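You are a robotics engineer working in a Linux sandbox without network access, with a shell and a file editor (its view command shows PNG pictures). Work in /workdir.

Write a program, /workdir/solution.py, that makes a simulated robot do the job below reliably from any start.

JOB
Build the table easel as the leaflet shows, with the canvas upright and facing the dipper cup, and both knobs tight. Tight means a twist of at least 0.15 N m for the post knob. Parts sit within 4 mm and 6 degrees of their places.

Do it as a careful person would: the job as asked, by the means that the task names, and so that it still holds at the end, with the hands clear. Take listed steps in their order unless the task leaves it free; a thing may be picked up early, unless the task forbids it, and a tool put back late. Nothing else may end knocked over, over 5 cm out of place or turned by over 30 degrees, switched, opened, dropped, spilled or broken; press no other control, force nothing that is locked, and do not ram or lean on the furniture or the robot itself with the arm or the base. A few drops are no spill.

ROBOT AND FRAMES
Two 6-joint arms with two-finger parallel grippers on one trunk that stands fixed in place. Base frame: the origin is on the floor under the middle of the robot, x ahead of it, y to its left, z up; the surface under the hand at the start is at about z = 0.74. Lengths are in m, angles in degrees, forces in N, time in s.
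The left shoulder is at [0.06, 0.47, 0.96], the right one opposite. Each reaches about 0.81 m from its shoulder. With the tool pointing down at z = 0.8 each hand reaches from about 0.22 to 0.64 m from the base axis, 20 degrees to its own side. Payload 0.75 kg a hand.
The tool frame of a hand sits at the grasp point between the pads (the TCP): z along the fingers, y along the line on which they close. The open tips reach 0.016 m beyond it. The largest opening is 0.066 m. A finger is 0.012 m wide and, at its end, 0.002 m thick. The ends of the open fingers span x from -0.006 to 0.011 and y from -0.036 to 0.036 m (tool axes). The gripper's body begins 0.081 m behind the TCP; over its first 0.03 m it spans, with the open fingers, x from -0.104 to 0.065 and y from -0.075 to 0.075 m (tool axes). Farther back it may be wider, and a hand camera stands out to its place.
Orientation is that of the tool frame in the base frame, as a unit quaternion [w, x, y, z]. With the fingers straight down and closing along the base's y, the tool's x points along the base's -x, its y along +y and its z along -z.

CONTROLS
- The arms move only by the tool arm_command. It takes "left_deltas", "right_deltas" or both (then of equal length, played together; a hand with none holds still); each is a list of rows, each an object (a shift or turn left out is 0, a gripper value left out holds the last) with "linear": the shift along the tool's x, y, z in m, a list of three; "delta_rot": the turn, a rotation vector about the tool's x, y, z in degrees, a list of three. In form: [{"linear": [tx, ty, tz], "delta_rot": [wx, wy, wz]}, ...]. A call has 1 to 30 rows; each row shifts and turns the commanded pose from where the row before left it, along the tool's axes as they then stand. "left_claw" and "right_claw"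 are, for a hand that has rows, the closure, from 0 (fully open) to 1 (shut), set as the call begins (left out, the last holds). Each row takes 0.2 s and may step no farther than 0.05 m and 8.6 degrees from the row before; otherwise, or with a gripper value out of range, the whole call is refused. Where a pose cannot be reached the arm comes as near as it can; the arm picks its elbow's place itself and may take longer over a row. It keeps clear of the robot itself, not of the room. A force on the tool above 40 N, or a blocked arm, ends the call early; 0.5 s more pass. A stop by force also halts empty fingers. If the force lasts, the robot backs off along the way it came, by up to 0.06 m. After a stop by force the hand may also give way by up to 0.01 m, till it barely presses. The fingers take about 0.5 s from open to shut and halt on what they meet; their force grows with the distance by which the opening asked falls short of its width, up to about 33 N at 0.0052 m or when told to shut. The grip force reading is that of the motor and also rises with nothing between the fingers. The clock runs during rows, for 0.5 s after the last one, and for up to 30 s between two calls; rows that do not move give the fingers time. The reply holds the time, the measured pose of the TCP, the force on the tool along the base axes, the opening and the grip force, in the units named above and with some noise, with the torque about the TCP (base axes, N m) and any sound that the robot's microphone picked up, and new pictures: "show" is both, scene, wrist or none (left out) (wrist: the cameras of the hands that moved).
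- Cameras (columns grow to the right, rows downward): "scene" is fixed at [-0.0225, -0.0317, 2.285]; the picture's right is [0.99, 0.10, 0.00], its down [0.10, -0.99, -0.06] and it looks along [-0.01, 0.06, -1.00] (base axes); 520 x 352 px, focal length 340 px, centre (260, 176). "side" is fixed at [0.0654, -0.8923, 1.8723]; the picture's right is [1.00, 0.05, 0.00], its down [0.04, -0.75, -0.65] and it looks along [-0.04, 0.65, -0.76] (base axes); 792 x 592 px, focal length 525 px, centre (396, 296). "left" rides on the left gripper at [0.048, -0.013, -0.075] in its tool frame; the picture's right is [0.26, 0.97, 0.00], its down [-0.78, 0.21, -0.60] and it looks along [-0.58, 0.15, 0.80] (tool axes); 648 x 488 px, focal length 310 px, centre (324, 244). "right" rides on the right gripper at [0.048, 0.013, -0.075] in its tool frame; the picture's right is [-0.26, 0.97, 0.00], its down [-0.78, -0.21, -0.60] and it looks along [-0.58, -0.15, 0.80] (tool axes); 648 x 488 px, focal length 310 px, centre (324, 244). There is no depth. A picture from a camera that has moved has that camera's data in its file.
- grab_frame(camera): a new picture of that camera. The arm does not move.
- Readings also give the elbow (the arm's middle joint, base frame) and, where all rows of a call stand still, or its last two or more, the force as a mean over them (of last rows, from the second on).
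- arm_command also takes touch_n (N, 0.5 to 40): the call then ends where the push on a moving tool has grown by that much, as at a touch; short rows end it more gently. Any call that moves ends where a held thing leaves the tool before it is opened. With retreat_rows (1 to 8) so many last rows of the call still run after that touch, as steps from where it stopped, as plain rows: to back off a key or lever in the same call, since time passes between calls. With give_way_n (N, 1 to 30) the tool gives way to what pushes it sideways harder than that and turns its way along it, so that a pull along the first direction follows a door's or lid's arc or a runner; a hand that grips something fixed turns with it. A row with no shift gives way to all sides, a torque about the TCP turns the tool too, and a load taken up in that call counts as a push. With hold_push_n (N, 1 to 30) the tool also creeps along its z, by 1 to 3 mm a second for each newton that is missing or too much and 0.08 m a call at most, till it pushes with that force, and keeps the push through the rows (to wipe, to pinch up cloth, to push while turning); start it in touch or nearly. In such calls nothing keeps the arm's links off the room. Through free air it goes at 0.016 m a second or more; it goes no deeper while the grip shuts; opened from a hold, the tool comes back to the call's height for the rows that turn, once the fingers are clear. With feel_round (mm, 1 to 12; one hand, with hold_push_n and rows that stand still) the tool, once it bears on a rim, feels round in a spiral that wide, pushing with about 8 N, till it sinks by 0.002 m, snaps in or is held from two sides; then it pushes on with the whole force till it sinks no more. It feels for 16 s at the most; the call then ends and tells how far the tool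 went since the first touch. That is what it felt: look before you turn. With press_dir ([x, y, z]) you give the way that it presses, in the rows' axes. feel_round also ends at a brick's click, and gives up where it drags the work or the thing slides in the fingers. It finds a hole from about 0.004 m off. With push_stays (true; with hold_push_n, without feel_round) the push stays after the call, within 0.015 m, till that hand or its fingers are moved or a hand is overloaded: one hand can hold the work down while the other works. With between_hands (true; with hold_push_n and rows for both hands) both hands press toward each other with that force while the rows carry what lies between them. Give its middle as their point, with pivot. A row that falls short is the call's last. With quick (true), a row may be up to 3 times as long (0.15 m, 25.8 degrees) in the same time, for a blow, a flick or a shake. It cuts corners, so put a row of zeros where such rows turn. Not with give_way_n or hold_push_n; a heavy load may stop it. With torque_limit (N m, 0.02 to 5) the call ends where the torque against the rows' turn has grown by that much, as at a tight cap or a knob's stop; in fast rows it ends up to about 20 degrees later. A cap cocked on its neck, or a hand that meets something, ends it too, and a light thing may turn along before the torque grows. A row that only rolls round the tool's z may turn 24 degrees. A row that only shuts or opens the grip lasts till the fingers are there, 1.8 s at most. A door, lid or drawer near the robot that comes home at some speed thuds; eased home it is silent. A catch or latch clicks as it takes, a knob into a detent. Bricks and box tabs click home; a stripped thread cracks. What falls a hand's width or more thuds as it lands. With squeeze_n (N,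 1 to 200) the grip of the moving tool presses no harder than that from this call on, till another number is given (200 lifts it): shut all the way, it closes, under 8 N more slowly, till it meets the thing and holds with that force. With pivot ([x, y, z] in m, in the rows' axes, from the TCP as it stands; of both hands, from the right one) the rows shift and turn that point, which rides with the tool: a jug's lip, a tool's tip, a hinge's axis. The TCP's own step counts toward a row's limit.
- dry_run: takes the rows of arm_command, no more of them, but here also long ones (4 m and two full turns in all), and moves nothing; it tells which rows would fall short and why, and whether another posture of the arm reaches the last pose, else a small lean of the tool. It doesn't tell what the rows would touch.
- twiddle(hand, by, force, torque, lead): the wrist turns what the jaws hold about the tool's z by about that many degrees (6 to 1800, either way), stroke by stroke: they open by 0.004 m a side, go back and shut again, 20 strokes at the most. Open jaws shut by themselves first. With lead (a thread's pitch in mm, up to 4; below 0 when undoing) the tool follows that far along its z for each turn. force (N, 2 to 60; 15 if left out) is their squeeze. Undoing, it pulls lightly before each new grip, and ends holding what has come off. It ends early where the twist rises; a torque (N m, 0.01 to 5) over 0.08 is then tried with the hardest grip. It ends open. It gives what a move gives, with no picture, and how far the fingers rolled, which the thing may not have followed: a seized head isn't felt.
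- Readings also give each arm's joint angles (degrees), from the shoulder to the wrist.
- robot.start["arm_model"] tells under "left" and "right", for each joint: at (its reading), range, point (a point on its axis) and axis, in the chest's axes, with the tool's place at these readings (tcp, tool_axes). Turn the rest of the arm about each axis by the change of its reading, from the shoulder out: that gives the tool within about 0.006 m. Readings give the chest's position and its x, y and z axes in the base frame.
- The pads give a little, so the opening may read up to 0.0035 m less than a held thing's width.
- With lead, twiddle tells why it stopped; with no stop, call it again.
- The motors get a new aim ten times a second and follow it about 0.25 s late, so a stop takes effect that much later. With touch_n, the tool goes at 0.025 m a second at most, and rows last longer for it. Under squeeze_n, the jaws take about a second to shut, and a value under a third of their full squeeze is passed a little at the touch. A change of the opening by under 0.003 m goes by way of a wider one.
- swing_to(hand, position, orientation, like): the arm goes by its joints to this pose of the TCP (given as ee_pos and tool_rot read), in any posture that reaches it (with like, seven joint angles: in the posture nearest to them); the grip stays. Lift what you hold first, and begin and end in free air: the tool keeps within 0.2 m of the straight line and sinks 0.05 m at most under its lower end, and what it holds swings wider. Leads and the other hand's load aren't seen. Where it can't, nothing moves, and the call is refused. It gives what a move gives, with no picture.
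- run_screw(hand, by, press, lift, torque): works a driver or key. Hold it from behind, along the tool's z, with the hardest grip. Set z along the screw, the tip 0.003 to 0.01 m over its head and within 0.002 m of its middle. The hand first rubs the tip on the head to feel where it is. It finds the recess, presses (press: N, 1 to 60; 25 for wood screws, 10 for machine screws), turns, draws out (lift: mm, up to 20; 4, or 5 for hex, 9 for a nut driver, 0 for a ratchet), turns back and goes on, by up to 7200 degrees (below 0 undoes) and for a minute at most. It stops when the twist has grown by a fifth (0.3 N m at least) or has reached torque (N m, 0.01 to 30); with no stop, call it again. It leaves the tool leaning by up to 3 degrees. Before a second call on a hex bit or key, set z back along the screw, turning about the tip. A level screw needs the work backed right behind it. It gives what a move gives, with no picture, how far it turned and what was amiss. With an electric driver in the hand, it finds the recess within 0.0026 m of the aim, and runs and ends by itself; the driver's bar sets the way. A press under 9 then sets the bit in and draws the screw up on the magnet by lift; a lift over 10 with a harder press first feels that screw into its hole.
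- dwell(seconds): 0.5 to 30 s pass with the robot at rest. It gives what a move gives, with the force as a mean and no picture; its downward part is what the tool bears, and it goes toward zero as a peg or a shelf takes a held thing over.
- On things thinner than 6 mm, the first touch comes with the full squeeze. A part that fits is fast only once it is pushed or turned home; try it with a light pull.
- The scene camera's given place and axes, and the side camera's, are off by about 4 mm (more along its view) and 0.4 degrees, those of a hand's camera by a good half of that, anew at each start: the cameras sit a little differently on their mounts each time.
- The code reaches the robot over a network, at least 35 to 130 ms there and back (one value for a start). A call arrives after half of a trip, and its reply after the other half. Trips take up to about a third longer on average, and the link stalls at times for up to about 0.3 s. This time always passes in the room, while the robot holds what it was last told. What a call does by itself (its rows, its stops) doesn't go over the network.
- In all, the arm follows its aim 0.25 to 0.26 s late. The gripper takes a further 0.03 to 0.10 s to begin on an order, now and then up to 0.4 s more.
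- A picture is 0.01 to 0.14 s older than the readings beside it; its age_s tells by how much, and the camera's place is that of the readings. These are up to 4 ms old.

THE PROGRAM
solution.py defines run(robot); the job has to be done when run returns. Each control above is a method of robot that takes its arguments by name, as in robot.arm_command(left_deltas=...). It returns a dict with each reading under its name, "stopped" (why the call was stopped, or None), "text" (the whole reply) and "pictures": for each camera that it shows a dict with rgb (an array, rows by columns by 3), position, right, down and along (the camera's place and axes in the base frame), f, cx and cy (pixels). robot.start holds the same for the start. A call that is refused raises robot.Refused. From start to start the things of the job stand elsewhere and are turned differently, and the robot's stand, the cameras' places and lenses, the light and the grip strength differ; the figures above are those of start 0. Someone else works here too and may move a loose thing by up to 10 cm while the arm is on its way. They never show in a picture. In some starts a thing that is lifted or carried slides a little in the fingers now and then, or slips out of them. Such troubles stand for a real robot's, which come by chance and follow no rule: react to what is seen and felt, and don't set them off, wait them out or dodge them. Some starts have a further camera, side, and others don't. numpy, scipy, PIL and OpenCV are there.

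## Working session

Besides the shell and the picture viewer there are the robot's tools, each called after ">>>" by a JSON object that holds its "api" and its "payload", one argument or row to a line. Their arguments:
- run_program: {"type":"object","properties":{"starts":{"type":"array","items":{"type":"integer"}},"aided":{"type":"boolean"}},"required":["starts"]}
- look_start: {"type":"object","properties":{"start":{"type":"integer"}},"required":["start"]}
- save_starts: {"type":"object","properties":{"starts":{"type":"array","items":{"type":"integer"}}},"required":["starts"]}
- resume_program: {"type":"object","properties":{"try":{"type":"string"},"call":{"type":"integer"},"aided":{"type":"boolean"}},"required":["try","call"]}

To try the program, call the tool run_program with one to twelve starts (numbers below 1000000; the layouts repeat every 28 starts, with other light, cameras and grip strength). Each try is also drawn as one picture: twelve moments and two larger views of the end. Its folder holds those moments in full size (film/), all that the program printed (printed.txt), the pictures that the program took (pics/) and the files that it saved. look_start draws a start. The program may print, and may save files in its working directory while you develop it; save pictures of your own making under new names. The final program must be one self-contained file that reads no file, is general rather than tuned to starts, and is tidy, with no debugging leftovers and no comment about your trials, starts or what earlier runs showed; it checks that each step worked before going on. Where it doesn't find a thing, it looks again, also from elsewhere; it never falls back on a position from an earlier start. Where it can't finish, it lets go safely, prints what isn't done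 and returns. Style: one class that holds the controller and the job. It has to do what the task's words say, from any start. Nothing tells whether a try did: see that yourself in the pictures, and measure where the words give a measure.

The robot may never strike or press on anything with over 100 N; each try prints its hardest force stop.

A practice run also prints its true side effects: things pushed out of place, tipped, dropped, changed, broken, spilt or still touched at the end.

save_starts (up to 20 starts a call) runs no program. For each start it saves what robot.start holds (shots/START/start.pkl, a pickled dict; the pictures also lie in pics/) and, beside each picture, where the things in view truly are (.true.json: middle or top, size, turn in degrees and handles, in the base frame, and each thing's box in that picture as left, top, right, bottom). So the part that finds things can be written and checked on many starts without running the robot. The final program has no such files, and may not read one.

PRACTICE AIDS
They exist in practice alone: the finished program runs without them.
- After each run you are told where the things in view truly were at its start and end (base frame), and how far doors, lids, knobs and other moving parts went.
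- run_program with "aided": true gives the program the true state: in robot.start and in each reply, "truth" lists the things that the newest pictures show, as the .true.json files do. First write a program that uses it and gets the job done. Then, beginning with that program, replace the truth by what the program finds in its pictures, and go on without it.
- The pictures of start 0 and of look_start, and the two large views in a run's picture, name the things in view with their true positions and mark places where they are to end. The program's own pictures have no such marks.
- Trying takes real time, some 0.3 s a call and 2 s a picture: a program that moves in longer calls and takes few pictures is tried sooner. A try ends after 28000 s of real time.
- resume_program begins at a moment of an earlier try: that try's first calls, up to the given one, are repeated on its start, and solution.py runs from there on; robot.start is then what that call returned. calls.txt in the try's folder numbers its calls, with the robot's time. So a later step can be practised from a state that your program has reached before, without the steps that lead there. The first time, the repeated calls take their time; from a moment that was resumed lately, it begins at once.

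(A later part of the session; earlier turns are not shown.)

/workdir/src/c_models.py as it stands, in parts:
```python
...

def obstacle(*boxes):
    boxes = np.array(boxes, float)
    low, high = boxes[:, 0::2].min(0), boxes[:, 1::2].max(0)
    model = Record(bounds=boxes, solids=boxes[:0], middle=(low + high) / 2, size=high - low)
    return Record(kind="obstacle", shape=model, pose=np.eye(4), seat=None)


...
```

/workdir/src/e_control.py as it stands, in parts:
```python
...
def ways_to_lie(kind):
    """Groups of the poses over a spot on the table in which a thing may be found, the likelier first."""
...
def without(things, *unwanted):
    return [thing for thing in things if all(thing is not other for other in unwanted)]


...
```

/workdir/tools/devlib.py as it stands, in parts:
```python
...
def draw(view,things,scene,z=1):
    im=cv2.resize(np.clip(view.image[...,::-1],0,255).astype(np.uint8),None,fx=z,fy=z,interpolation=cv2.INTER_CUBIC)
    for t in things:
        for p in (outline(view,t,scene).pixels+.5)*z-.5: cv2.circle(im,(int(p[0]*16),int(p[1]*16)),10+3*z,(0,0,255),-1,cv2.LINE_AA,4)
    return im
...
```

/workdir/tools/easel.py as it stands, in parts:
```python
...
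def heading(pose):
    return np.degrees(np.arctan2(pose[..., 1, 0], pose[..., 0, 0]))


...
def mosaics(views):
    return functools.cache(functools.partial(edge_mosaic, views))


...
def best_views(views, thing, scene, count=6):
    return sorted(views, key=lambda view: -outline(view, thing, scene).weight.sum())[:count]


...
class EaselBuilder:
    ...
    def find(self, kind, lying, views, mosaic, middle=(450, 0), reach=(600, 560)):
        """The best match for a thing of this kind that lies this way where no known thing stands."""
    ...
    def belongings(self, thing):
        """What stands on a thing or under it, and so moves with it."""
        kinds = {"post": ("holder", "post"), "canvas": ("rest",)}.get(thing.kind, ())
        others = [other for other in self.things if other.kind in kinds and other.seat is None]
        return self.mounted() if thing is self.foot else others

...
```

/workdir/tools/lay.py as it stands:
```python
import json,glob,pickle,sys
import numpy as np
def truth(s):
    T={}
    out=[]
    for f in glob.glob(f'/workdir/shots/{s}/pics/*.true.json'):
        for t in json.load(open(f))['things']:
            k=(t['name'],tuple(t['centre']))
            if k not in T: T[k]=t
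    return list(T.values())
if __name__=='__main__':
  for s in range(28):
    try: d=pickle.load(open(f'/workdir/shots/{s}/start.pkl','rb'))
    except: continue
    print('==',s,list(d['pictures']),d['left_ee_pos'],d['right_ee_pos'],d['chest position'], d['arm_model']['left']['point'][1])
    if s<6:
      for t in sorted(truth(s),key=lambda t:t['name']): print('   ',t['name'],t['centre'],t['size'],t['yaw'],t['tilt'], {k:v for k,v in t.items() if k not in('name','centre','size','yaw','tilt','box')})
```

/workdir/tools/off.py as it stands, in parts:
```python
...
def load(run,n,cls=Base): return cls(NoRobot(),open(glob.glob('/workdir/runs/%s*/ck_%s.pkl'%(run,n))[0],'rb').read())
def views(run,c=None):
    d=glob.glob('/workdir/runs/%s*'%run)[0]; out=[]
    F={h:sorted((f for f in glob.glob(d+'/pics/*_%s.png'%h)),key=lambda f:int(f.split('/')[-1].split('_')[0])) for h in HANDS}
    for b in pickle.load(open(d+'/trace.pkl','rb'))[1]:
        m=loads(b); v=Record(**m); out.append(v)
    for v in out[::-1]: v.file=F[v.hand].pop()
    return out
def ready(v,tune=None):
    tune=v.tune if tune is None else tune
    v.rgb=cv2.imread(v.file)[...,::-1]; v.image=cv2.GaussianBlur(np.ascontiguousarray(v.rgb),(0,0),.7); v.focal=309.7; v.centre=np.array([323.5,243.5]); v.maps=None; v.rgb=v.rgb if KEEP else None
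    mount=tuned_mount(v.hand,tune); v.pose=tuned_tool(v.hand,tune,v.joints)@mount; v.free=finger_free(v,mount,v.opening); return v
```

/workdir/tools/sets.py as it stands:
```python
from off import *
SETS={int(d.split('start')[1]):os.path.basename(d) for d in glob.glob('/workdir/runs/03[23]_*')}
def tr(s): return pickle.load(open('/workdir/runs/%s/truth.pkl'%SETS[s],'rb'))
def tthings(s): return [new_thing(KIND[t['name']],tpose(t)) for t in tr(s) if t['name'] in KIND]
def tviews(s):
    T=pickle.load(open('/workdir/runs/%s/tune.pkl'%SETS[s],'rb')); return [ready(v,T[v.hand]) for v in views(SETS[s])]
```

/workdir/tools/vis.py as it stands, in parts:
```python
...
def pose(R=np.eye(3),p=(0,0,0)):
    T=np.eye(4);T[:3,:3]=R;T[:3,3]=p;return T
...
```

```bash
cd /workdir && cat src/g_handle.py
```

```text
    # ------------------------------------------------------------ taking and leaving

    def reach(self, move):
        """Brings the hand to the thing as planned, after a look from close by."""
        arm, thing = move.arm, move.thing
        if not self.other(arm).load:
            self.swing(self.other(arm), PARKED)
        self.set_jaws(arm, move.opening)
        self.swing(arm, self.solve(arm, way_out(thing.pose @ move.grip, LIFT), move.bend))
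        self.locate(thing, self.look(arm))
        goal = shift(0, 0, -move.sink) @ thing.pose @ move.grip
        self.glide(arm, way_out(goal, LIFT))
        self.glide(arm, shift(0, 0, 6) @ goal, 6)
        self.settle(arm, goal, tolerance=1)

    def take(self, move):
        arm, thing = move.arm, move.thing
        self.reach(move)
        arm.move, move.origin = move, thing.pose
        self.set_jaws(arm, 0)
        if not -3.5 < arm.opening + 1 - move.width < (3.5 if move.final else 9):
            self.release(move, LIFT)
            raise LookupError(f"the fingers missed the {thing.kind}", thing)
        arm.load, arm.hold = thing, inv(move.grip)

    def release(self, move, rise):
        """Eases off if the hand presses, opens the fingers and takes the hand away."""
        arm, move.arm.load = move.arm, None
        if arm.bearing:
            self.glide(arm, self.tool(arm, (arm.joints + arm.target) / 2))
        self.set_jaws(arm, move.opening)
        self.glide(arm, way_out(self.tool(arm, arm.target), rise), 8)

    def lift(self, arm):
        self.glide(arm, shift(0, 0, LIFT) @ self.tool(arm, arm.target), 5)

    def put_down(self, move, spot):
        """Carries the thing to a spot and leaves it there as it stood when it was taken."""
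        arm, thing, goal = move.arm, move.thing, spot @ inv(move.arm.hold)
        self.swing(arm, self.solve(arm, shift(0, 0, LIFT) @ goal))
        self.feel_down(arm, goal, (LIFT, 9, 5, 2, 0))
        thing.pose = spot
        self.release(move, LIFT)
        self.locate(thing, self.look(arm))

    def relay(self, move):
        self.take(move)
        self.lift(move.arm)
        self.put_down(move, move.goal)

    def set_upright(self, part):
        give, take = self.plan_handover(part)
        self.take(give)
        self.lift(give.arm)
        self.swing(give.arm, self.solve(give.arm, give.goal @ give.grip))
        self.take(take)
        take.origin = take.goal
        self.release(give, LIFT)
        self.swing(give.arm, PARKED)
        self.put_down(take, take.goal)

    def draw_out(self, bar):
        """Hooks a bar that cannot be gripped where it lies by one of its holes, draws it toward the
        middle of the table and finds it again."""
        pull = shift(np.copysign(50, 430 - bar.pose[X, 3]), 0, 0)
        options = self.options(bar, [pull @ bar.pose], LIFT, HOOKS[bar.kind], self.things)
        move = self.best_move(bar, options, bar.pose, self.things)
        if move is None:
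            raise RuntimeError(f"the {bar.kind} cannot be reached")
        self.reach(move)
        arm = move.arm
        self.feel_down(arm, self.tool(arm, arm.target), (-5, -7, -9, -11))
        self.glide(arm, pull @ self.tool(arm, arm.target), 3)
        self.release(move, LIFT)
        self.seek(bar)

    def drag(self, move):
        """Slides the foot along its path and looks where it has got to."""
        arm = move.arm
        self.take(move)
        tools = move.path @ move.grip
        for some in np.array_split(tools[1:], len(tools) // 6 + 1):
            self.follow(arm, np.vstack([self.line(arm, a, b, 8) for a, b in
                                        zip([self.tool(arm, arm.target), *some], some)]))
        self.foot.pose = on_table(*self.foot.pose[:2, 3], heading(self.foot.pose))
        self.release(move, LIFT)
        self.view_foot(arm)

    def view_foot(self, arm):
        corners = apply(self.foot.pose, grid((-100, 100), (-70, 70), PLATE + 1))
        self.go_and_see(arm, corners, (280, 320), (55, 70, 85))
        views = self.look(arm)
        self.locate(self.foot, views)
        self.learn_from_easel(views)

    def see_load(self, arm, views):
        """Finds how the load lies between the pads, where it can slide and swing but not askew.
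        Gives how firmly they hold it."""
        load, pad = arm.load, self.tool(arm) @ shift(*PAD)
        ideal = self.tool(arm) @ inv(arm.move.grip)
        slid = untwist(inv(pad) @ load.pose @ inv(ideal) @ pad) * (1, 0, 1, 0, 1, 0)
        load.pose = pad @ twist(slid) @ inv(pad) @ ideal
        firm = BETWEEN_PADS @ carried_over(inv(load.pose) @ pad)
        before = load.pose
        fit(views, [(load, firm)], self.things, (6, 4, 3, 2))
        if load.support < 0.8:
            unmoved = load.support + 0.08, load.pose
            load.pose, slides = before, grid(span(10, 1), 0, span(10, 1), 0, span(14, 1), 0)
            load.pose = hunt(views, [load], pad, slides, self.things) @ before
            fit(views, [(load, firm)], self.things, (6, 4, 3, 2))
            _, load.pose = max(unmoved, (load.support, load.pose), key=first)
        return firm

    def mounted(self, *kinds):
        return [step.part for step in self.steps
                if step.part and (step.kind in kinds or not kinds)]

    def measure(self, watchers):
        """Finds how the load lies in the first watcher's hand and how the easel stands, as that
        hand sees them. False if the easel does not show where it should."""
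        arm, views = watchers[0], self.look(*watchers)
        for count in range(1, len(views) + 1):
            easel_shows = self.fit_easel(views, (arm.load, self.see_load(arm, views[:count])))
        arm.hold = inv(self.tool(arm)) @ arm.load.pose
        return easel_shows

    def fit_easel(self, views, *others):
        """Finds the foot, the mounted parts and the other things, as the first camera sees them.
        False if the easel does not show where it should."""
        easel, sideways = [self.foot, *self.mounted()], grid(span(6, .5), span(6, .5), 0, 0, 0, 0)
        before = on_table(*self.foot.pose[:2, 3], heading(self.foot.pose))
        self.set_easel(before)
        self.set_easel(hunt(views[:1], easel, views[0].pose, sideways, self.things) @ self.foot.pose)
        for view in views[1:]:
            error = hunt([view], easel + [thing for thing, _ in others], view.pose, sideways, self.things)
            view.pose = inv(error) @ view.pose
        loose = [(self.foot, ON_SITE)] + [(part, MOUNTED) for part in easel[1:]]
        fit(views, loose + list(others), self.things, view_holds=[STEADY, ADRIFT][:len(views)])
        shows = np.average([p.support for p in easel], weights=[p.shown + 0.1 for p in easel]) > 0.4
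        if not shows:
            self.set_easel(before)
        return shows

    def set_easel(self, pose):
        self.foot.pose = pose
        for part in self.mounted():
            part.pose = pose @ part.seat

    # ------------------------------------------------------------ mounting

    def guides(self, step):
        """The things that the part of this step fits into or onto."""
        if step.kind in ("post", "cup"):
            return [self.foot]
        if step.kind == "canvas":
            return self.mounted("ledge")
        return [post for post in self.mounted("post") if abs(step.seat - post.seat)[0, 3] < 99]

    def on_the_way(self, step, seat, height):
        """The pose of the part at this height over its seat, in line with its guides."""
        pose = shift(0, 0, height) @ seat
        places, offsets = [], []
        for guide in self.guides(step):
            ideal = np.eye(4) if guide is self.foot else guide.seat
            spots = self.fitting_points(step, pose)
            if guide.kind == "post":
                spots = np.array([[*ideal[:2, 3], min(pose[2, 3], STUD_TOP)]])
            places.append(spots)
            offsets.append(apply(inv(self.foot.pose) @ guide.pose @ inv(ideal), spots) - spots)
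        places, offsets = np.vstack(places), np.vstack(offsets)
        arms = places[:, 0] - places[:, 0].mean()
        yaw = np.degrees(arms @ offsets[:, 1] / (arms @ arms + 1))
        return self.foot.pose @ shift(*offsets.mean(0)) @ pose @ turn(Z, yaw)

    @staticmethod
    def fitting_points(step, pose):
        """Where the underside of the part meets its guides."""
        x, y = FITS.get(step.kind, (0, 0))
        return apply(pose @ shift(0, 10 * (step.kind == "ledge"), 0), grid((-x, x), (-y, y), 0))

    def height_over(self, step, seat, part):
        """How high the part's highest fitting point stands over its seat."""
        return self.fitting_points(step, inv(self.foot.pose @ seat) @ part.pose)[:, Z].max()

    def mount(self, step, move):
        """Carries the part over its seat, lowers it home and sees that it stays there."""
        arm, part = move.arm, move.thing
        seat = step.seat @ turn(Z, 90 * np.round(heading(inv(self.foot.pose) @ move.goal) / 90))

        def tool_at(height):
            return self.on_the_way(step, seat, height) @ inv(arm.hold)

        if step.kind == "knob":
            seat = seat @ turn(Z, STROKE / 2 + SIDE[arm.hand] * self.solve(arm, tool_at(0))[5])
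        self.swing(arm, self.solve(arm, tool_at(step.rise)))
        watchers = self.post_watchers(arm, step, seat, tool_at)
        if not (self.measure(watchers) and self.insert(step, seat, watchers, tool_at)):
            self.glide(arm, tool_at(step.rise))
            self.put_down(move, move.origin)
            raise LookupError(f"the {part.kind} found no way in", self.foot)
        if step.kind == "knob":
            self.tighten(move, self.on_the_way(step, seat, 3) @ move.grip)
        self.release(move, step.rise)
        self.confirm(step, part, seat, watchers)

    def post_watchers(self, arm, step, seat, tool_at):
        """Brings the other hand's camera to where it sees the fit from another side, if it can.
        Gives the arms that watch."""
        helper = self.other(arm)
        stroke = self.solve(arm, np.array([tool_at(h) for h in np.linspace(0, step.rise, 5)]))
        mouth = self.fitting_points(step, self.on_the_way(step, seat, step.entry))
        sight = unit(mouth.mean(0) - (tool_at(step.entry) @ CAMERA[arm.hand])[:3, 3])
        watching = self.go_and_see(helper, np.vstack([mouth + (0, 0, 2), mouth + (0, 0, 8)]),
                                   np.array([130, 170, 220, 280]) + norm(mouth[0] - mouth[-1]) / 2,
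                                   (15, 25, 35, 45), sight, self.body(arm, stroke).reshape(-1, 4))
        return [arm, helper][:1 + watching]

    def insert(self, step, seat, watchers, tool_at):
        """Tries the measured place and others round it. False if the part is still in the hand
        and not home; one that slips out here may well have fallen home."""
        arm, asides = watchers[0], sorted(1.2 * grid(span(1, 1), span(1, 1), 0), key=norm)
        with contextlib.suppress(LookupError):
            self.glide(arm, tool_at(step.rise))
            for aside in (shift(*aside) for aside in asides[:1] + asides):
                self.glide(arm, tool_at(step.entry + 7), 6)
                self.measure(watchers)
                self.settle(arm, aside @ tool_at(step.entry + 2), self.fitting_points(step, arm.hold))
                if self.lower(step, seat, watchers, lambda height: aside @ tool_at(height)):
                    return True
        return not arm.load

    def lower(self, step, seat, watchers, tool_at):
        """Lowers the part into its fit, and on as far as it slides. False if it stays caught at the
        mouth."""
        arm, inside = watchers[0], max(step.entry - 7, step.home)

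        def sinks_to(height, pace, play):
            self.glide(arm, tool_at(height), pace)
            for radius in (2.5, 5):
                if step.kind != "knob" and self.height_over(step, seat, arm.load) > height + play:
                    self.rub(arm, tool_at(height), self.fitting_points(step, arm.hold), radius)
            return self.height_over(step, seat, arm.load) <= height + play

        sinks_to(inside, 1.5, 3.8)
        self.measure(watchers)
        if self.height_over(step, seat, arm.load) > inside + 3.8:
            return False
        for height in np.linspace(inside, step.home, int((inside - step.home + 31) / 32) + 1)[1:]:
            if not sinks_to(height, 5, 7):
                break
        return True

    def confirm(self, step, part, seat, watchers):
        """Sees that the part is on its seat, if need be from a second place."""
        step.part, part.seat = part, seat
        for again in (False, True):
            if again:
                self.set_easel(self.foot.pose)
                self.park()
                watchers = watchers[:1]
                self.go_and_see(watchers[0], apply(part.pose, part.shape.points[::9]), (220, 260),
                                (30, 45, 60))
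            views = self.look(*watchers)
            if self.fit_easel(views) and part.support > 0.45:
                return self.learn_from_easel(views)
        step.part = part.seat = None
        raise LookupError(f"the {part.kind} is not on its seat", part)

    # ------------------------------------------------------------ screwing

    def tighten(self, move, goal):
        """Screws the knob down its stud, stroke by stroke, until it resists as a tight one does."""
        arm, total, greatest, firm_strokes = move.arm, 0, 0, 0
        centred = arm.load and norm((arm.hold - inv(move.grip))[:2, 3]) < 2.5
        arm.load = None
        while total < 2.5 * FREE_THREAD:
            if total or not centred:
                self.regrip(move, goal)
            turned, greatest = self.wind(arm, brisk=total < FREE_THREAD - 1 and greatest < 0.15)
            total, firm_strokes = total + max(turned, 60), firm_strokes + (greatest > FIRM)
            if greatest > TIGHT or firm_strokes > 1:
                return
        raise RuntimeError("a knob does not become tight")

    def regrip(self, move, goal):
        """Opens, winds the wrist back above the knob and closes on it again."""
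        arm = move.arm
        self.set_jaws(arm, 44)
        self.glide(arm, shift(0, 0, 10) @ self.tool(arm, arm.target), 5)
        self.roll(arm, SIDE[arm.hand] * (self.solve(arm, goal) - arm.target)[5])
        self.settle(arm, goal, tolerance=1)
        self.set_jaws(arm, 0)
        if abs(arm.opening + 1 - SCREWING.width) > 3:
            self.release(move, LIFT)
            raise LookupError("the knob is not on its stud", move.thing)

    def wind(self, arm, brisk):
        """One stroke of the wrist: in one go while the thread runs free, else in steps that get
        shorter as the twist grows. Gives the angle turned and the greatest twist."""
        start = arm.target[5]
        greatest = felt = stalled = 0
        if brisk:
            self.roll(arm, STROKE, pace=12, torque_limit=0.1)
        while abs(arm.target[5] - start) < STROKE - 10 and greatest < TIGHT and stalled < 20:
            degrees = np.clip((TIGHT - felt) / 0.01, 3, 18)
            replies = [self.roll(arm, degrees, pace=10)]
            axis = self.tool(arm)[:3, Z]
            while len(replies) < (3 if -axis @ replies[0][arm.hand + "_wrist_torque"] > 0.1 else 1):
                replies.append(self.robot.dwell(seconds=0.5))
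            felt = -axis @ np.mean([reply[arm.hand + "_wrist_torque"] for reply in replies], axis=0)
            stalled = stalled + degrees if greatest > max(felt, 0.12) else 0
            greatest = max(greatest, felt)
        return abs(arm.target[5] - start), greatest
```

```bash
cd /workdir && cat mk.py mkx.sh py; cat tools/devlib.py; cat exp/common.py exp/full.py; cat tools/replay.py; cat tools/off.py
```

```text
#!/usr/bin/env python3
"""mk.py [exp.py [run call]] -> solution.py ; without args: the final file"""
import sys,glob,base64,os
os.chdir('/workdir')
parts=sorted(glob.glob('src/*.py')); src=''.join(open(f).read() for f in parts)
open('tools/easel.py','w').write(src+open('tools/devlib.py').read())
if len(sys.argv)>1:
    st=''
    if len(sys.argv)>3: st=base64.b64encode(open(glob.glob('runs/%s*/ck_%s.pkl'%(sys.argv[2],sys.argv[3]))[0],'rb').read()).decode()
    src+=open('tools/devlib.py').read()+open(sys.argv[1]).read()+'\nSTATE=%r\n'%st
compile(src,'solution.py','exec'); open('solution.py','w').write(src)
#!/bin/bash
cd /workdir; f=$1; shift; cat exp/common.py exp/$f.py > /tmp/exp.py; ./mk.py /tmp/exp.py "$@"
#!/bin/bash
cd /workdir; rm -f view/a.png; PYTHONPATH=$PYTHONPATH:/workdir/tools exec python3 "$@"

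# ================= DEV =================
import pickle, io, time, os, base64, traceback
np.set_printoptions(suppress=True, linewidth=200, precision=2)
KIND={'leaflet':'leaflet','easel foot':'foot','easel post':'post','square collar':'collar','grooved ledge':'ledge','landscape canvas':'canvas','clamp bar':'clamp','head rail':'rail','dipper cup':'cup','post knob':'knob','canvas rest':'rest','post holder':'holder'}
class Proxy:
    def __init__(s,robot,n=0): s.r=robot; s.start=robot.start; s.Refused=robot.Refused; s.n=n; s.log=[]; s.truth=robot.start.get('truth'); s.t=robot.start['time']; s.ctl=None; s.seen={}; s.last=robot.start
    def __getattr__(s,name):
        def call(**k):
            try: d=getattr(s.r,name)(**k)
            except s.Refused as e: print('! REFUSED',s.n,name,e,k.get('like')); raise
            s.n+=1; s.last=d
            if d.get('truth'):
                s.truth=d['truth']
                for t in s.truth: s.seen[t['name'],tuple(np.round(t['centre'],2))]=t
            s.t=d.get('time',s.t)
            if d.get('stopped'): print('   STOPPED',s.n,name,d['stopped'])
            s.log.append((s.n,name,k,{a:b for a,b in d.items() if a not in('pictures','truth')}))
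            return d
        return call
class Pk(pickle.Pickler):
    def persistent_id(s,o):
        for k,v in SHAPES.items():
            if o is v: return k
class Un(pickle.Unpickler):
    def persistent_load(s,k): return SHAPES[k]
def dumps(o):
    f=io.BytesIO(); Pk(f).dump(o); return f.getvalue()
def loads(b): return Un(io.BytesIO(b)).load()
def tpose(t): return shift(*(np.array(t['centre'])*1000-[0,0,t['size'][2]*500]))@turn(Z,t['yaw'])
def draw(view,things,scene,z=1):
    im=cv2.resize(np.clip(view.image[...,::-1],0,255).astype(np.uint8),None,fx=z,fy=z,interpolation=cv2.INTER_CUBIC)
    for t in things:
        for p in (outline(view,t,scene).pixels+.5)*z-.5: cv2.circle(im,(int(p[0]*16),int(p[1]*16)),10+3*z,(0,0,255),-1,cv2.LINE_AA,4)
    return im
class Base(EaselBuilder):
    def __init__(s,robot,state=None):
        s.moves=[]; s.meta=[]
        if state:
            n,d=loads(state); s.__dict__.update(d); s.robot=Proxy(robot,n)
            if 'left_ee_pos' in robot.start: s.read(robot.start)
        else: EaselBuilder.__init__(s,Proxy(robot))
    def p(s,*a): print('[%d %.0fs]'%(s.robot.n,s.robot.t),*a)
    def state(s): return {k:v for k,v in s.__dict__.items() if k not in('robot','moves','meta','looked')}
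    def ck(s,tag=''):
        open('ck_%d.pkl'%s.robot.n,'wb').write(dumps((s.robot.n,s.state()))); s.p('CK',tag,'cpu %.0f'%time.process_time())
    def steer(s,arm,aims,**o):
        q0=arm.joints; a0=arm.aim; r=EaselBuilder.steer(s,arm,aims,**o); s.moves.append((s.robot.n,'steer',arm.hand,q0,a0,np.array(aims),arm.joints,arm.load and arm.load.kind)); return r
    def swing_leg(s,arm,joints):
        q0=arm.joints; a0=arm.aim
        r=EaselBuilder.swing_leg(s,arm,joints)
        s.moves.append((s.robot.n,'swing',arm.hand,q0,a0,arm.aim[None],arm.joints,arm.load and arm.load.kind)); return r
    def make_view(s,arm,picture):
        v=EaselBuilder.make_view(s,arm,picture); v.n=s.robot.n
        s.meta.append(dumps(dict(n=v.n,hand=v.hand,joints=v.joints,pose=v.pose,balls=v.balls,opening=arm.opening,tune=arm.tune,things=[(t.kind,t.pose) for t in s.things if hasattr(t,"kind")],truth=s.robot.last.get('truth'))))
        return v
    def show(s,views,things,tag='',z=1):
        cv2.imwrite('dbg_%03d%s.jpg'%(views[0].n,tag),np.hstack([draw(v,things,s.things,z) for v in views]))
    def tr(s,*kinds):
        for t in s.robot.truth or []:
            if KIND.get(t['name']) in kinds: print('    truth',t['name'],t['centre'],t['yaw'],t['tilt'],t['foot_top_z'],{k:v for k,v in t.items() if k not in('name','centre','size','yaw','tilt','box','foot_top_z')} or '')
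    def get(s,kind): return [t for t in s.things if t.kind==kind]
    def finish(s):
        pickle.dump((s.moves,s.meta,s.robot.log),open('trace.pkl','wb'))
def run(robot):
    import sys; out=sys.stdout; sys.stdout=open('log.txt','w')
    try: run2(robot)
    finally: sys.stdout.close(); sys.stdout=out; print(''.join(l[:110].rstrip()+'\n' for l in open('log.txt') if l.startswith(('Looking','Stopped','Not done','The easel','   STOPPED','Traceback','!'))))
def run2(robot):
    c=Dev(robot,base64.b64decode(STATE) if STATE else None); t=time.time()
    try: c.main()
    except Exception: traceback.print_exc(file=__import__('sys').stdout)
    finally: c.ck('end'); c.finish(); print('real %.0f s cpu %.0f'%(time.time()-t,time.process_time()))
import resource
class Com(Base):
    def err(s,arm,goal,pt=(0,0,0)):
        T=s.tool(arm); return np.r_[(apply(T,np.array([pt]))-apply(goal,np.array([pt])))[0],untwist(T@inv(goal))[3:]]
    def F(s,arm): return s.robot.last[arm.hand+'_ft_force']
    def look(s,*arms):
        s.looked=EaselBuilder.look(s,*arms); return s.looked
    def vs(s,t):
        T=[tpose(x) for x in s.robot.seen.values() if KIND.get(x['name'])==t.kind]
        if not T: return ''
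        P=min(T,key=lambda P:norm(P[:3,3]-t.pose[:3,3])); p=t.shape.period
        return 'err %.0f/%.0f'%(norm((P-t.pose)[:3,3]),abs((heading(inv(P)@t.pose)+p/2)%p-p/2))
    def find(s,kind,lying,*a):
        t=EaselBuilder.find(s,kind,lying,*a); s.p('find',kind,t.pose[:3,3].round(0),'%.0f m %.2f s %.2f/%.0f'%(heading(t.pose),t.merit,t.support,t.shown),s.vs(t),'' if is_level(lying) else 'roll %.0f pitch %.0f'%(roll_of(lying),np.degrees(np.arcsin(t.pose[2,0])))); return t
    def add(s,t,views):
        EaselBuilder.add(s,t,views)
        if t.kind=='holder': s.p('posts',['%.2f'%p.support for p in s.get('post')])
    def seek(s,lost):
        s.ck('seek '+lost.kind); s.p('  at',lost.pose[:3,3].round(0))
        try: EaselBuilder.seek(s,lost)
        finally: s.tr(lost.kind)
    def calibrate(s):
        r=EaselBuilder.calibrate(s); s.p('calib',len(r),'med %.1f max %.1f'%(np.median(r),r.max()),r[-2:].round(1)); return r
    def locate(s,t,views):
        T=t.pose
        try: EaselBuilder.locate(s,t,views)
        finally: s.p('  locate',t.kind,untwist(inv(T)@t.pose)[[0,1,2,5]].round(1),'sup %.2f/%.0f'%(t.support,t.shown),s.vs(t)); s.show(views,[t])
    def take(s,m):
        s.p('take',m.thing.kind,m.arm.hand,'cost %.0f tilt %.0f'%(m.cost,np.degrees(np.arcsin(-m.grip[2,0]))),m.thing.pose[:3,3].round(0),'final' if m.final else m.goal[:2,3]); EaselBuilder.take(s,m); s.p('  grip %.1f'%m.arm.opening,s.robot.last[m.arm.hand+'_grasp_force'],s.err(m.arm,m.thing.pose@m.grip).round(1))
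    def fit_easel(s,views,*others):
        F=s.foot.pose; r=EaselBuilder.fit_easel(s,views,*others); others=[o[0] for o in others]; L=[s.foot,*s.mounted()]
        f=lambda T:' '.join('%.1f'%x for x in untwist(T))
        s.p('  foot' if r else '  NOFOOT',f(inv(F)@s.foot.pose),'|',' '.join('%s %.2f/%.0f'%(x.kind,x.support,x.shown) for x in (L[:3]+L[3:][-1:]+others)),'' if others or len(L)<2 else 'SEAT '+f(inv(s.foot.pose@L[-1].seat)@L[-1].pose)); s.show(views,L+list(others)); return r
    def measure(s,watchers):
        arm=watchers[0]; H=arm.hold; r=EaselBuilder.measure(s,watchers); s.p('  hold',untwist(inv(H)@arm.hold).round(1),len(watchers)); return r
    def lower(s,step,seat,watchers,tool_at):
        s.said=None; r=EaselBuilder.lower(s,step,seat,watchers,tool_at); s.p('  LOWER',step.kind,r); return r
    def height_over(s,step,seat,part):
        h=EaselBuilder.height_over(s,step,seat,part); arm=[a for a in s.arms.values() if a.load is part][0]
        if s.said!=s.robot.n:
            o=s.fitting_points(step,part.pose)-s.fitting_points(step,s.on_the_way(step,seat,h)); s.said=s.robot.n
            s.p('  h %.1f'%h,o[::3][:1+(step.kind in('ledge','clamp','rail','canvas'))].ravel().round(1),s.F(arm))
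        return h
    def rub(s,arm,goal,points,radius):
        s.p('  RUB',radius); EaselBuilder.rub(s,arm,goal,points,radius)
    def settle(s,arm,goal,points=((0,0,0),),tolerance=.7):
        n=s.robot.n; EaselBuilder.settle(s,arm,goal,points,tolerance); s.p('  settled in',s.robot.n-n,(apply(s.tool(arm),np.array(points))-apply(goal,np.array(points))).ravel().round(1))
    def wind(s,arm,brisk):
        n=s.robot.n; r=EaselBuilder.wind(s,arm,brisk); s.p('  wind %.0f %.2f'%r,'%.1f'%arm.opening,s.robot.n-n,'tz %.2f'%(-s.tool(arm)[:3,2]@s.robot.last[arm.hand+'_wrist_torque'])); return r
    def follow(s,arm,path,**o):
        r=EaselBuilder.follow(s,arm,path,**o)
        if arm.load is s.foot and s.foot: s.p('  drag lag',s.err(arm,s.tool(arm,arm.target)).round(1),s.F(arm))
        return r
    def prepare(s):
        s.ck('prepare'); return EaselBuilder.prepare(s)
    def advance(s,step):
        s.ck('step %s rss %d'%(step.kind,resource.getrusage(0).ru_maxrss/1024)); return EaselBuilder.advance(s,step)
    def choose_site(s):
        s.ck('surveyed'); EaselBuilder.choose_site(s); s.p('site',s.site[:2,3],heading(s.site),'front',s.front)
    def withdraw(s):
        if __import__('sys').exc_info()[0] is None: s.ck('withdraw')
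        EaselBuilder.withdraw(s)
    def build(s):
        try:
            if not s.sightings: s.persist(s.survey,2,'calib')
            if s.site is None: s.choose_site()
            for step in s.steps:
                if not step.part: s.persist(functools.partial(s.advance,step),8,step.kind)
        except Exception: print('TB',traceback.format_exc()[:3000]); raise
class Dev(Com):
    def main(s): s.run()
from off import *
import sys,re
def setup(run,n):
    d=glob.glob('/workdir/runs/%s'%run)[0]
    ck=max(k for k in (int(re.findall(r'ck_(\d+)',f)[0]) for f in glob.glob(d+'/ck_*')) if k<n)
    c=load(run,ck); V=[ready(v) for v in views(run) if v.n==n]
    for v in V: c.arms[v.hand].joints=v.joints; c.arms[v.hand].opening=v.opening; c.arms[v.hand].tune=v.tune
    for t,(k,p) in zip(c.things,V[0].things): t.pose=p
    c.look=lambda *a:V
    return c,V
if __name__=='__main__':
    run=sys.argv[1]; kind=sys.argv[2]
    for n in map(int,sys.argv[3:]):
        c,V=setup(run,n); arm=c.arms[V[0].hand]
        arm.load=min(c.get(kind),key=lambda t:norm((t.pose@shift(0,0,60*(kind=='post'))-c.tool(arm))[:3,3])); arm.hold=inv(c.tool(arm))@arm.load.pose
        G=MOUNTING_GRIPS[kind].tool; arm.move=Record(grip=G[norm(untwist(arm.hold@G)).argmin()])
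        H=arm.hold; t=time.process_time(); r=c.measure([c.arms[v.hand] for v in V]); print(n,r,untwist(inv(H)@arm.hold).round(1),'%.2f'%arm.load.support,'%.1fs'%(time.process_time()-t))
        cv2.imwrite('/workdir/view/a.png',np.hstack([draw(v,[c.foot,arm.load],c.things) for v in V]))
import sys,glob; sys.path.insert(0,'/workdir/tools')
from easel import *
KEEP=False
class NoRobot:
    start={'time':0}; Refused=Exception
def load(run,n,cls=Base): return cls(NoRobot(),open(glob.glob('/workdir/runs/%s*/ck_%s.pkl'%(run,n))[0],'rb').read())
def views(run,c=None):
    d=glob.glob('/workdir/runs/%s*'%run)[0]; out=[]
    F={h:sorted((f for f in glob.glob(d+'/pics/*_%s.png'%h)),key=lambda f:int(f.split('/')[-1].split('_')[0])) for h in HANDS}
    for b in pickle.load(open(d+'/trace.pkl','rb'))[1]:
        m=loads(b); v=Record(**m); out.append(v)
    for v in out[::-1]: v.file=F[v.hand].pop()
    return out
def ready(v,tune=None):
    tune=v.tune if tune is None else tune
    v.rgb=cv2.imread(v.file)[...,::-1]; v.image=cv2.GaussianBlur(np.ascontiguousarray(v.rgb),(0,0),.7); v.focal=309.7; v.centre=np.array([323.5,243.5]); v.maps=None; v.rgb=v.rgb if KEEP else None
    mount=tuned_mount(v.hand,tune); v.pose=tuned_tool(v.hand,tune,v.joints)@mount; v.free=finger_free(v,mount,v.opening); return v
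```

```bash
cd /workdir && cat tools/mock.py; cat tools/virt.py; ls runs | tail -30; ls runs/038_start62 | tail -30; tail -30 runs/038_start62/log.txt
```

```text
from virt import *
import virt
class Rob:
    class Refused(Exception): pass
    n=0; t=0; seen={}; truth=None
    def dwell(s,seconds): s.n+=1; return s.c.reply()
class M(V):
    """kinematic stand-in: arms go where they are sent, vision finds things where they are supposed"""
    def __init__(s,k):
        V.__init__(s,k); s.robot=Rob(); s.robot.c=s; s.sightings=[1]; s.site=None; s.k=k; s.spun=0; s.notes=[]; s.low=99
        for a in s.arms.values(): a.aim=a.target=a.joints; a.way=np.zeros(6); a.shut=False; a.bearing=False
    def reply(s,arm=None):
        s.robot.n+=1
        for a in s.arms.values():
            if a.load: a.load.pose=s.tool(a)@a.hold
        r={'stopped':None}
        for h,a in s.arms.items(): r[h+'_wrist_torque']=-s.tool(a)[:3,2]*(.04+max(0,s.spun-2160)*.007)
        return r
    def steer(s,arm,aims,**o):
        t=tool_pose(arm.hand,np.vstack([arm.aim,aims])); st=untwist(inv(t[:-1])@t[1:])
        roll=norm(st[:,:5])<1e-3
        if not (norm(st[:,:3]).max()<50 and (norm(st[:,3:])<np.where(roll,24,8.6)).all()): s.notes.append('ROW %s'%st[norm(st[:,3:]).argmax()].round(1))
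        if slack(aims).min()<-.5: s.notes.append('LIMIT %s'%aims[slack(aims).argmin()].round(0))
        if arm.shut and not arm.load: s.spun+=SIDE[arm.hand]*(arm.target-arm.joints)[5]
        arm.aim=aims[-1]; arm.joints=arm.target; s.robot.t+=.2*len(aims)+1.5; return s.reply()
    def swing_leg(s,arm,joints):
        arm.way=np.tanh((joints-arm.joints)/.3); arm.aim=joints-lag(arm.hand,joints,arm.way); arm.joints=arm.target=joints; s.robot.t+=2.2; return s.reply()
    def set_jaws(s,arm,opening):
        EaselBuilder.set_jaws(s,arm,opening); arm.opening=opening or arm.move.width-1
    def look(s,*arms): s.robot.t+=1; s.robot.n+=1; return [None]*len(arms)
    def locate(s,t,v): pass
    def seek(s,t):
        s.notes.append('seek'); s.park(); t.pose=shift(20,0,0)@t.pose@turn(Z,-22*np.sign(t.pose[0,0]*t.pose[1,0]))
    def see_load(s,arm,v): pass
    def learn_from_easel(s,v): s.spun=0
    def fit_easel(s,v,*o):
        s.set_easel(s.foot.pose)
        for p in s.mounted(): p.support=1
        return True
    def post_watchers(s,*a):
        w=EaselBuilder.post_watchers(s,*a)
        if len(w)<2: s.notes.append('alone:'+a[1].kind)
        return w
    def build(s):
        s.choose_site()
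        for step in s.steps:
            if s.get(step.kind): s.persist(functools.partial(s.advance,step),8,step.kind)
def mock(k):
    t=time.time(); c=M(k)
    try: c.build(); c.withdraw(); r='ok'
    except Exception as e: r='FAIL %r %s %s'%(e,[s.kind for s in c.steps if not s.part][:1],[f.name for f in traceback.extract_tb(e.__traceback__)][2:])
    print(k,r,c.robot.n,'calls %.0f s'%c.robot.t,' '.join(dict.fromkeys(c.notes)),'cpu %.0f'%(time.time()-t),flush=True); return c
if __name__=='__main__':
    for k in map(int,sys.argv[1:]): mock(k)
from sets import *
from lay import truth
class V(Base):
    def __init__(s,k):
        s.arms={h:Record(hand=h,tune=np.zeros(18),load=None,joints=PARKED,opening=66,bias=0) for h in HANDS}; s.steps=leaflet_steps(); s.random=np.random.default_rng(0)
        T=tthings(k) if k in SETS else [new_thing(KIND[t['name']],tpose(t)) for t in truth(k) if t['name'] in KIND]
        s.things=T; g=s.get
        if not g('holder'): a,b=g('post'); P=a.pose.copy(); P[:3,3]=(a.pose[:3,3]+b.pose[:3,3])/2-(0,0,6); T.append(new_thing('holder',P))
        if not g('rest'): T.append(new_thing('rest',g('canvas')[0].pose@shift(0,0,-6)))
        s.foot=g('foot')[0]
        s.front=262 if k in (3,6,8,9,16,20,22,25,26) else {4:176,10:180,11:174,13:178,18:174,19:180}.get(k,min(212,s.extent(X)[0]-10)); s.table_ends=s.fence(); T.append(s.table_ends)
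def d(m):
    x=''
    if m.thing.kind in AWKWARD_GRIPS:
        g=AWKWARD_GRIPS[m.thing.kind]; i=np.where(abs(g.tool-m.grip).max((1,2))<1e-9)[0]
        if len(i) and not m.final:
            p=(m.grip@shift(*PAD))[:3,3]; r=untwist(g.pulled[i[0]]); x='*(x%.0f z%.0f t%.0f l%.0f s%.0f)'%(p[0],p[2],np.degrees(np.arcsin(-m.grip[2,0])),r[3],r[5])
    return '%s%s%.0f%s'%(m.thing.kind[:4],m.arm.hand[0].upper(),m.cost,x)
def sim(k):
    c=V(k); o=[]; t0=time.time()
    try:
        c.choose_site(); o.append('site %.0f %.0f %.0f'%(*c.site[:2,3],heading(c.site)))
        for rnd in range(4):
            path,_=c.foot_path(c.site)
            if rnd and not c.swept(path,c.loose_parts()): break
            for st in c.steps:
                if st.kind in LOOSE and c.candidates(st):
                    m=c.plan_clearing(st,path)
                    if m: o.append('clr:'+d(m)); m.thing.pose=m.goal
        else: o.append('FAIL clear')
        for _ in range(5):
            path,_=c.foot_path(c.site); m=c.plan_drag(path); o.append('drag%s%d/%.0f'%(m.arm.hand[0].upper(),len(m.path),m.cost+5*len(m.path)+30*(len(m.path)==25))); c.foot.pose=m.path[-1]
            if len(m.path)==len(path): break
        for st in c.steps:
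            if not [t for t in c.get(st.kind) if t.seat is None]: o.append('(none)'); continue
            for _ in range(4):
                m=c.plan(st)
                if not m: o.append('FAIL '+st.kind); return
                o.append(('' if m.final else 'rel:')+d(m)); m.thing.pose=m.goal
                if m.final: st.part=m.thing; m.thing.seat=inv(c.site)@m.goal; break
            else: o.append('FAIL loop'); return
    except Exception as e: o.append('FAIL %r'%e); traceback.print_exc()
    finally: print(k,' '.join(o),'%.0fs'%(time.time()-t0),flush=True)
    return c
if __name__=='__main__':
    for k in map(int,sys.argv[1:]): sim(k)
036_start24
036_start3
036_start4
036_start5
036_start6
036_start7
037_start28
037_start30
037_start36
037_start37
037_start38
037_start40
037_start42
037_start43
037_start44
037_start45
037_start46
037_start49
038_start125
038_start56
038_start59
038_start62
038_start67
038_start75
038_start76
038_start79
038_start80
038_start81
038_start82
038_start83
dbg_384.jpg
dbg_391.jpg
dbg_406.jpg
dbg_409.jpg
dbg_415.jpg
dbg_424.jpg
dbg_434.jpg
dbg_447.jpg
dbg_450.jpg
dbg_454.jpg
dbg_462.jpg
dbg_472.jpg
dbg_488.jpg
dbg_491.jpg
dbg_497.jpg
dbg_501.jpg
dbg_510.jpg
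dbg_525.jpg
dbg_540.jpg
dbg_543.jpg
dbg_548.jpg
dbg_553.jpg
dbg_563.jpg
film
film.png
log.txt
pics
printed.txt
solution.py
trace.pkl
    raise LookupError(f"the {lost.kind} slipped out of the fingers", lost)
LookupError: ('the rail slipped out of the fingers', namespace(kind='rail', shape=namespace(points=array([[-100.  ,    9.33,    0.  ],
       [-100.  ,    6.67,    0.  ],
       [-100.  ,    4.  ,    0.  ],
       ...,
       [  82.52,   -2.52,   12.  ],
       [  83.18,   -1.62,   12.  ],
       [  83.53,   -0.56,   12.  ]], shape=(352, 3)), along=array([[ 0.  , -1.  ,  0.  ],
       [ 0.  , -1.  ,  0.  ],
       [ 0.  , -1.  ,  0.  ],
       ...,
       [ 0.71,  0.71,  0.  ],
       [ 0.45,  0.89,  0.  ],
       [ 0.16,  0.99,  0.  ]], shape=(352, 3)), facing=array([[ 0.,  0.,  0.],
       [ 0.,  0.,  0.],
       [ 0.,  0.,  0.],
       ...,
       [ 0., -0.,  0.],
       [ 0., -0.,  0.],
       [ 0., -0.,  0.]], shape=(352, 3)), bulge=array([0., 0., 0., 0., 0., 0., 0., 0., 0., 0., 0., 0., 0., 0., 0., 0., 0., 0., 0., 0., 0., 0., 0., 0., 0., 0., 0., 0., 0., 0., 0., 0., 0., 0., 0., 0., 0., 0., 0., 0., 0., 0., 0., 0., 0., 0., 0., 0.,
       0., 0., 0., 0., 0., 0., 0., 0., 0., 0., 0., 0., 0., 0., 0., 0., 0., 0., 0., 0., 0., 0., 0., 0., 0., 0., 0., 0., 0., 0., 0., 0., 0., 0., 0., 0., 0., 0., 0., 0., 0., 0., 0., 0., 0., 0., 0., 0.,
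       0., 0., 0., 0., 0., 0., 0., 0., 0., 0., 0., 0., 0., 0., 0., 0., 0., 0., 0., 0., 0., 0., 0., 0., 0., 0., 0., 0., 0., 0., 0., 0., 0., 0., 0., 0., 0., 0., 0., 0., 0., 0., 0., 0., 0., 0., 0., 0.,
       0., 0., 0., 0., 0., 0., 0., 0., 0., 0., 0., 0., 0., 0., 0., 0., 0., 0., 0., 0., 0., 0., 0., 0., 0., 0., 0., 0., 0., 0., 0., 0., 0., 0., 0., 0., 0., 0., 0., 0., 0., 0., 0., 0., 0., 0., 0., 0.,
       0., 0., 0., 0., 0., 0., 0., 0., 0., 0., 0., 0., 0., 0., 0., 0., 0., 0., 0., 0., 0., 0., 0., 0., 0., 0., 0., 0., 0., 0., 0., 0., 0., 0., 0., 0., 0., 0., 0., 0., 0., 0., 0., 0., 0., 0., 0., 0.,
       0., 0., 0., 0., 0., 0., 0., 0., 0., 0., 0., 0., 0., 0., 0., 0., 0., 0., 0., 0., 0., 0., 0., 0., 0., 0., 0., 0., 0., 0., 0., 0., 0., 0., 0., 0., 
Stopped: the rail was not found again.
[606 991s] CK withdraw cpu 99
Not done: rail, knob, knob, cup.
[606 991s] CK end cpu 99
real 1840 s cpu 99
```

```bash
cd /workdir && cat > /tmp/s1.py <<'EOF'
from off import *
import sys
run,ck=sys.argv[1],int(sys.argv[2]); kind=sys.argv[3]; xy=np.array(eval(sys.argv[4]))
c=load(run,ck); V=[v for v in views(run) if v.n>ck]
print([(v.n,v.hand) for v in V])
V=[ready(v) for v in V[:int(sys.argv[5])]]
lost=[t for t in c.things if t.kind==kind and t.seat is None][0]
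print(lost.pose[:3,3])
group=[lost,*c.belongings(lost)]
c.things=[t for t in without(c.things,*group) if t.kind!='obstacle']
mosaic=mosaics(V)
best=None
for lyings in ways_to_lie(kind):
    for lying in lyings:
        t=time.process_time()
        f=c.find(kind,lying,V,mosaic,xy,200 if len(V)<5 else 800)
        print('roll %.0f pitch %.0f z %.0f'%(np.degrees(np.arctan2(lying[2,1],lying[2,2])),np.degrees(np.arcsin(lying[2,0])),lying[2,3]),f.pose[:3,3].round(0),'yaw %.0f m %.2f s %.2f/%.0f'%(heading(f.pose),f.merit,f.support,f.shown),'%.1fs'%(time.process_time()-t))
        if best is None or f.merit*f.shown>best.merit*best.shown: best=f
    print()
cv2.imwrite('/workdir/view/a.png',np.hstack([draw(v,[best],c.things) for v in best_views(V,best,c.things,2)]))
import resource; print(resource.getrusage(0).ru_maxrss/1024)
EOF
./mk.py; grep -n "CK\|  at" runs/038_start62/log.txt | tail -5; ./py /tmp/s1.py 038_start62 570 rail "(390,-200)" 4
```

```text
242:[553 920s] CK step rail rss 263 cpu 91
248:[570 946s] CK seek rail cpu 92
249:[570 946s]   at [ 391. -207.  902.]
303:[606 991s] CK withdraw cpu 99
305:[606 991s] CK end cpu 99
[(578, 'right'), (580, 'right'), (582, 'right'), (584, 'right'), (588, 'left'), (590, 'left'), (592, 'left'), (594, 'left'), (598, 'right'), (600, 'right'), (602, 'right'), (604, 'right')]
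[ 390.93 -206.96  901.97]
roll 0 pitch 0 z 0 [ 244. -254.  740.] yaw 90 m 0.03 s 0.32/149 2.4s
roll 90 pitch 0 z 12 [ 399. -221.  752.] yaw -37 m 0.64 s 0.86/215 2.4s

roll 0 pitch -5 z 9 [ 394. -227.  745.] yaw -36 m 0.04 s 0.30/245 3.1s
roll 0 pitch -10 z 17 [ 363. -180.  754.] yaw -32 m 0.05 s 0.41/236 3.6s
roll 0 pitch -15 z 26 [ 386. -231.  766.] yaw 137 m 0.03 s 0.24/265 2.5s
roll 90 pitch -5 z 21 [ 391. -231.  753.] yaw 142 m 0.74 s 0.95/127 2.1s
roll 90 pitch -10 z 29 [ 389. -232.  758.] yaw 141 m 0.60 s 0.87/130 2.2s
roll 90 pitch -15 z 37 [ 386. -236.  772.] yaw 138 m 0.31 s 0.65/134 2.1s

roll 0 pitch 0 z 20 [ 252. -264.  760.] yaw 90 m 0.03 s 0.34/147 1.4s
roll 0 pitch -7 z 32 [423. -40. 775.] yaw -84 m 0.03 s 0.28/198 2.4s
roll 90 pitch 0 z 32 [ 401. -227.  763.] yaw -38 m 0.38 s 0.73/216 2.1s
roll 90 pitch -7 z 44 [313. -43. 783.] yaw -93 m 0.15 s 0.59/101 2.1s

178.3515625
```

View /workdir/view/a.png

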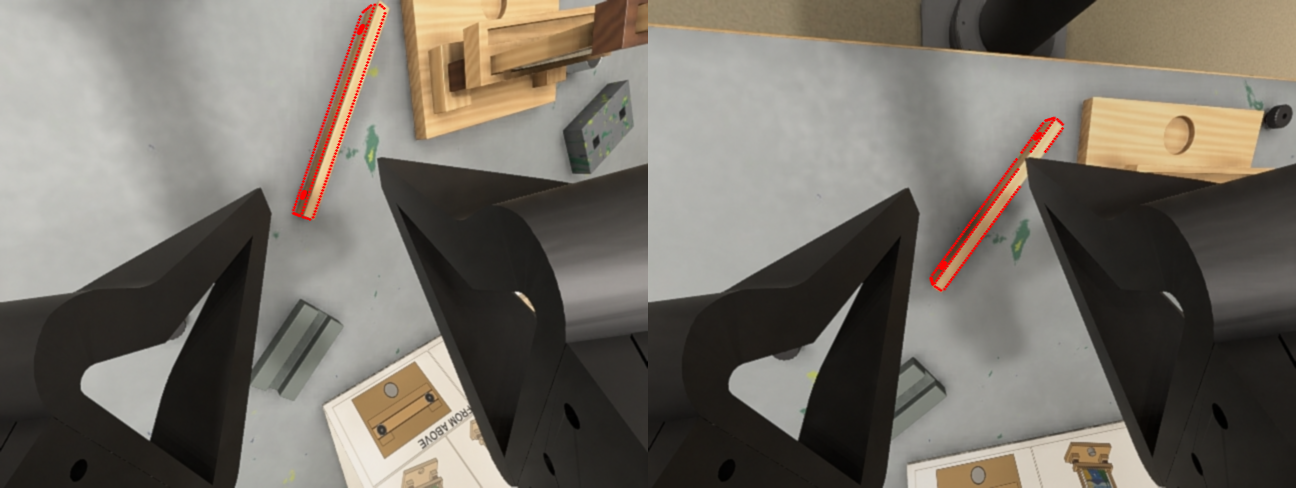

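```bash
cd /workdir && grep -n "CK\|  at" runs/037_start28/printed.txt | tail -8; ./py /tmp/s1.py 037_start28 440 canvas "(500,-200)" 4
```

```text
116:[314 566s] CK step collar rss 270 cpu 62
138:[351 630s] CK step collar rss 270 cpu 66
160:[389 699s] CK step ledge rss 270 cpu 69
181:[430 776s] CK step canvas rss 270 cpu 75
185:[440 791s] CK seek canvas cpu 76
186:[440 791s]   at [ 577. -230.  745.]
259:[476 836s] CK withdraw cpu 84
261:[476 836s] CK end cpu 84
[(447, 'right'), (449, 'right'), (451, 'right'), (453, 'right'), (458, 'left'), (460, 'left'), (462, 'left'), (464, 'left'), (468, 'right'), (470, 'right'), (472, 'right'), (474, 'right')]
[ 576.82 -229.65  745.38]
roll 0 pitch 0 z 6 [ 600. -223.  746.] yaw -82 m 0.09 s 0.39/126 3.6s

roll -17 pitch 0 z 8 [ 576. -226.  746.] yaw -82 m 0.52 s 0.84/133 2.3s
roll 17 pitch 0 z 8 [ 576. -226.  746.] yaw 98 m 0.53 s 0.85/134 1.6s

162.515625
```

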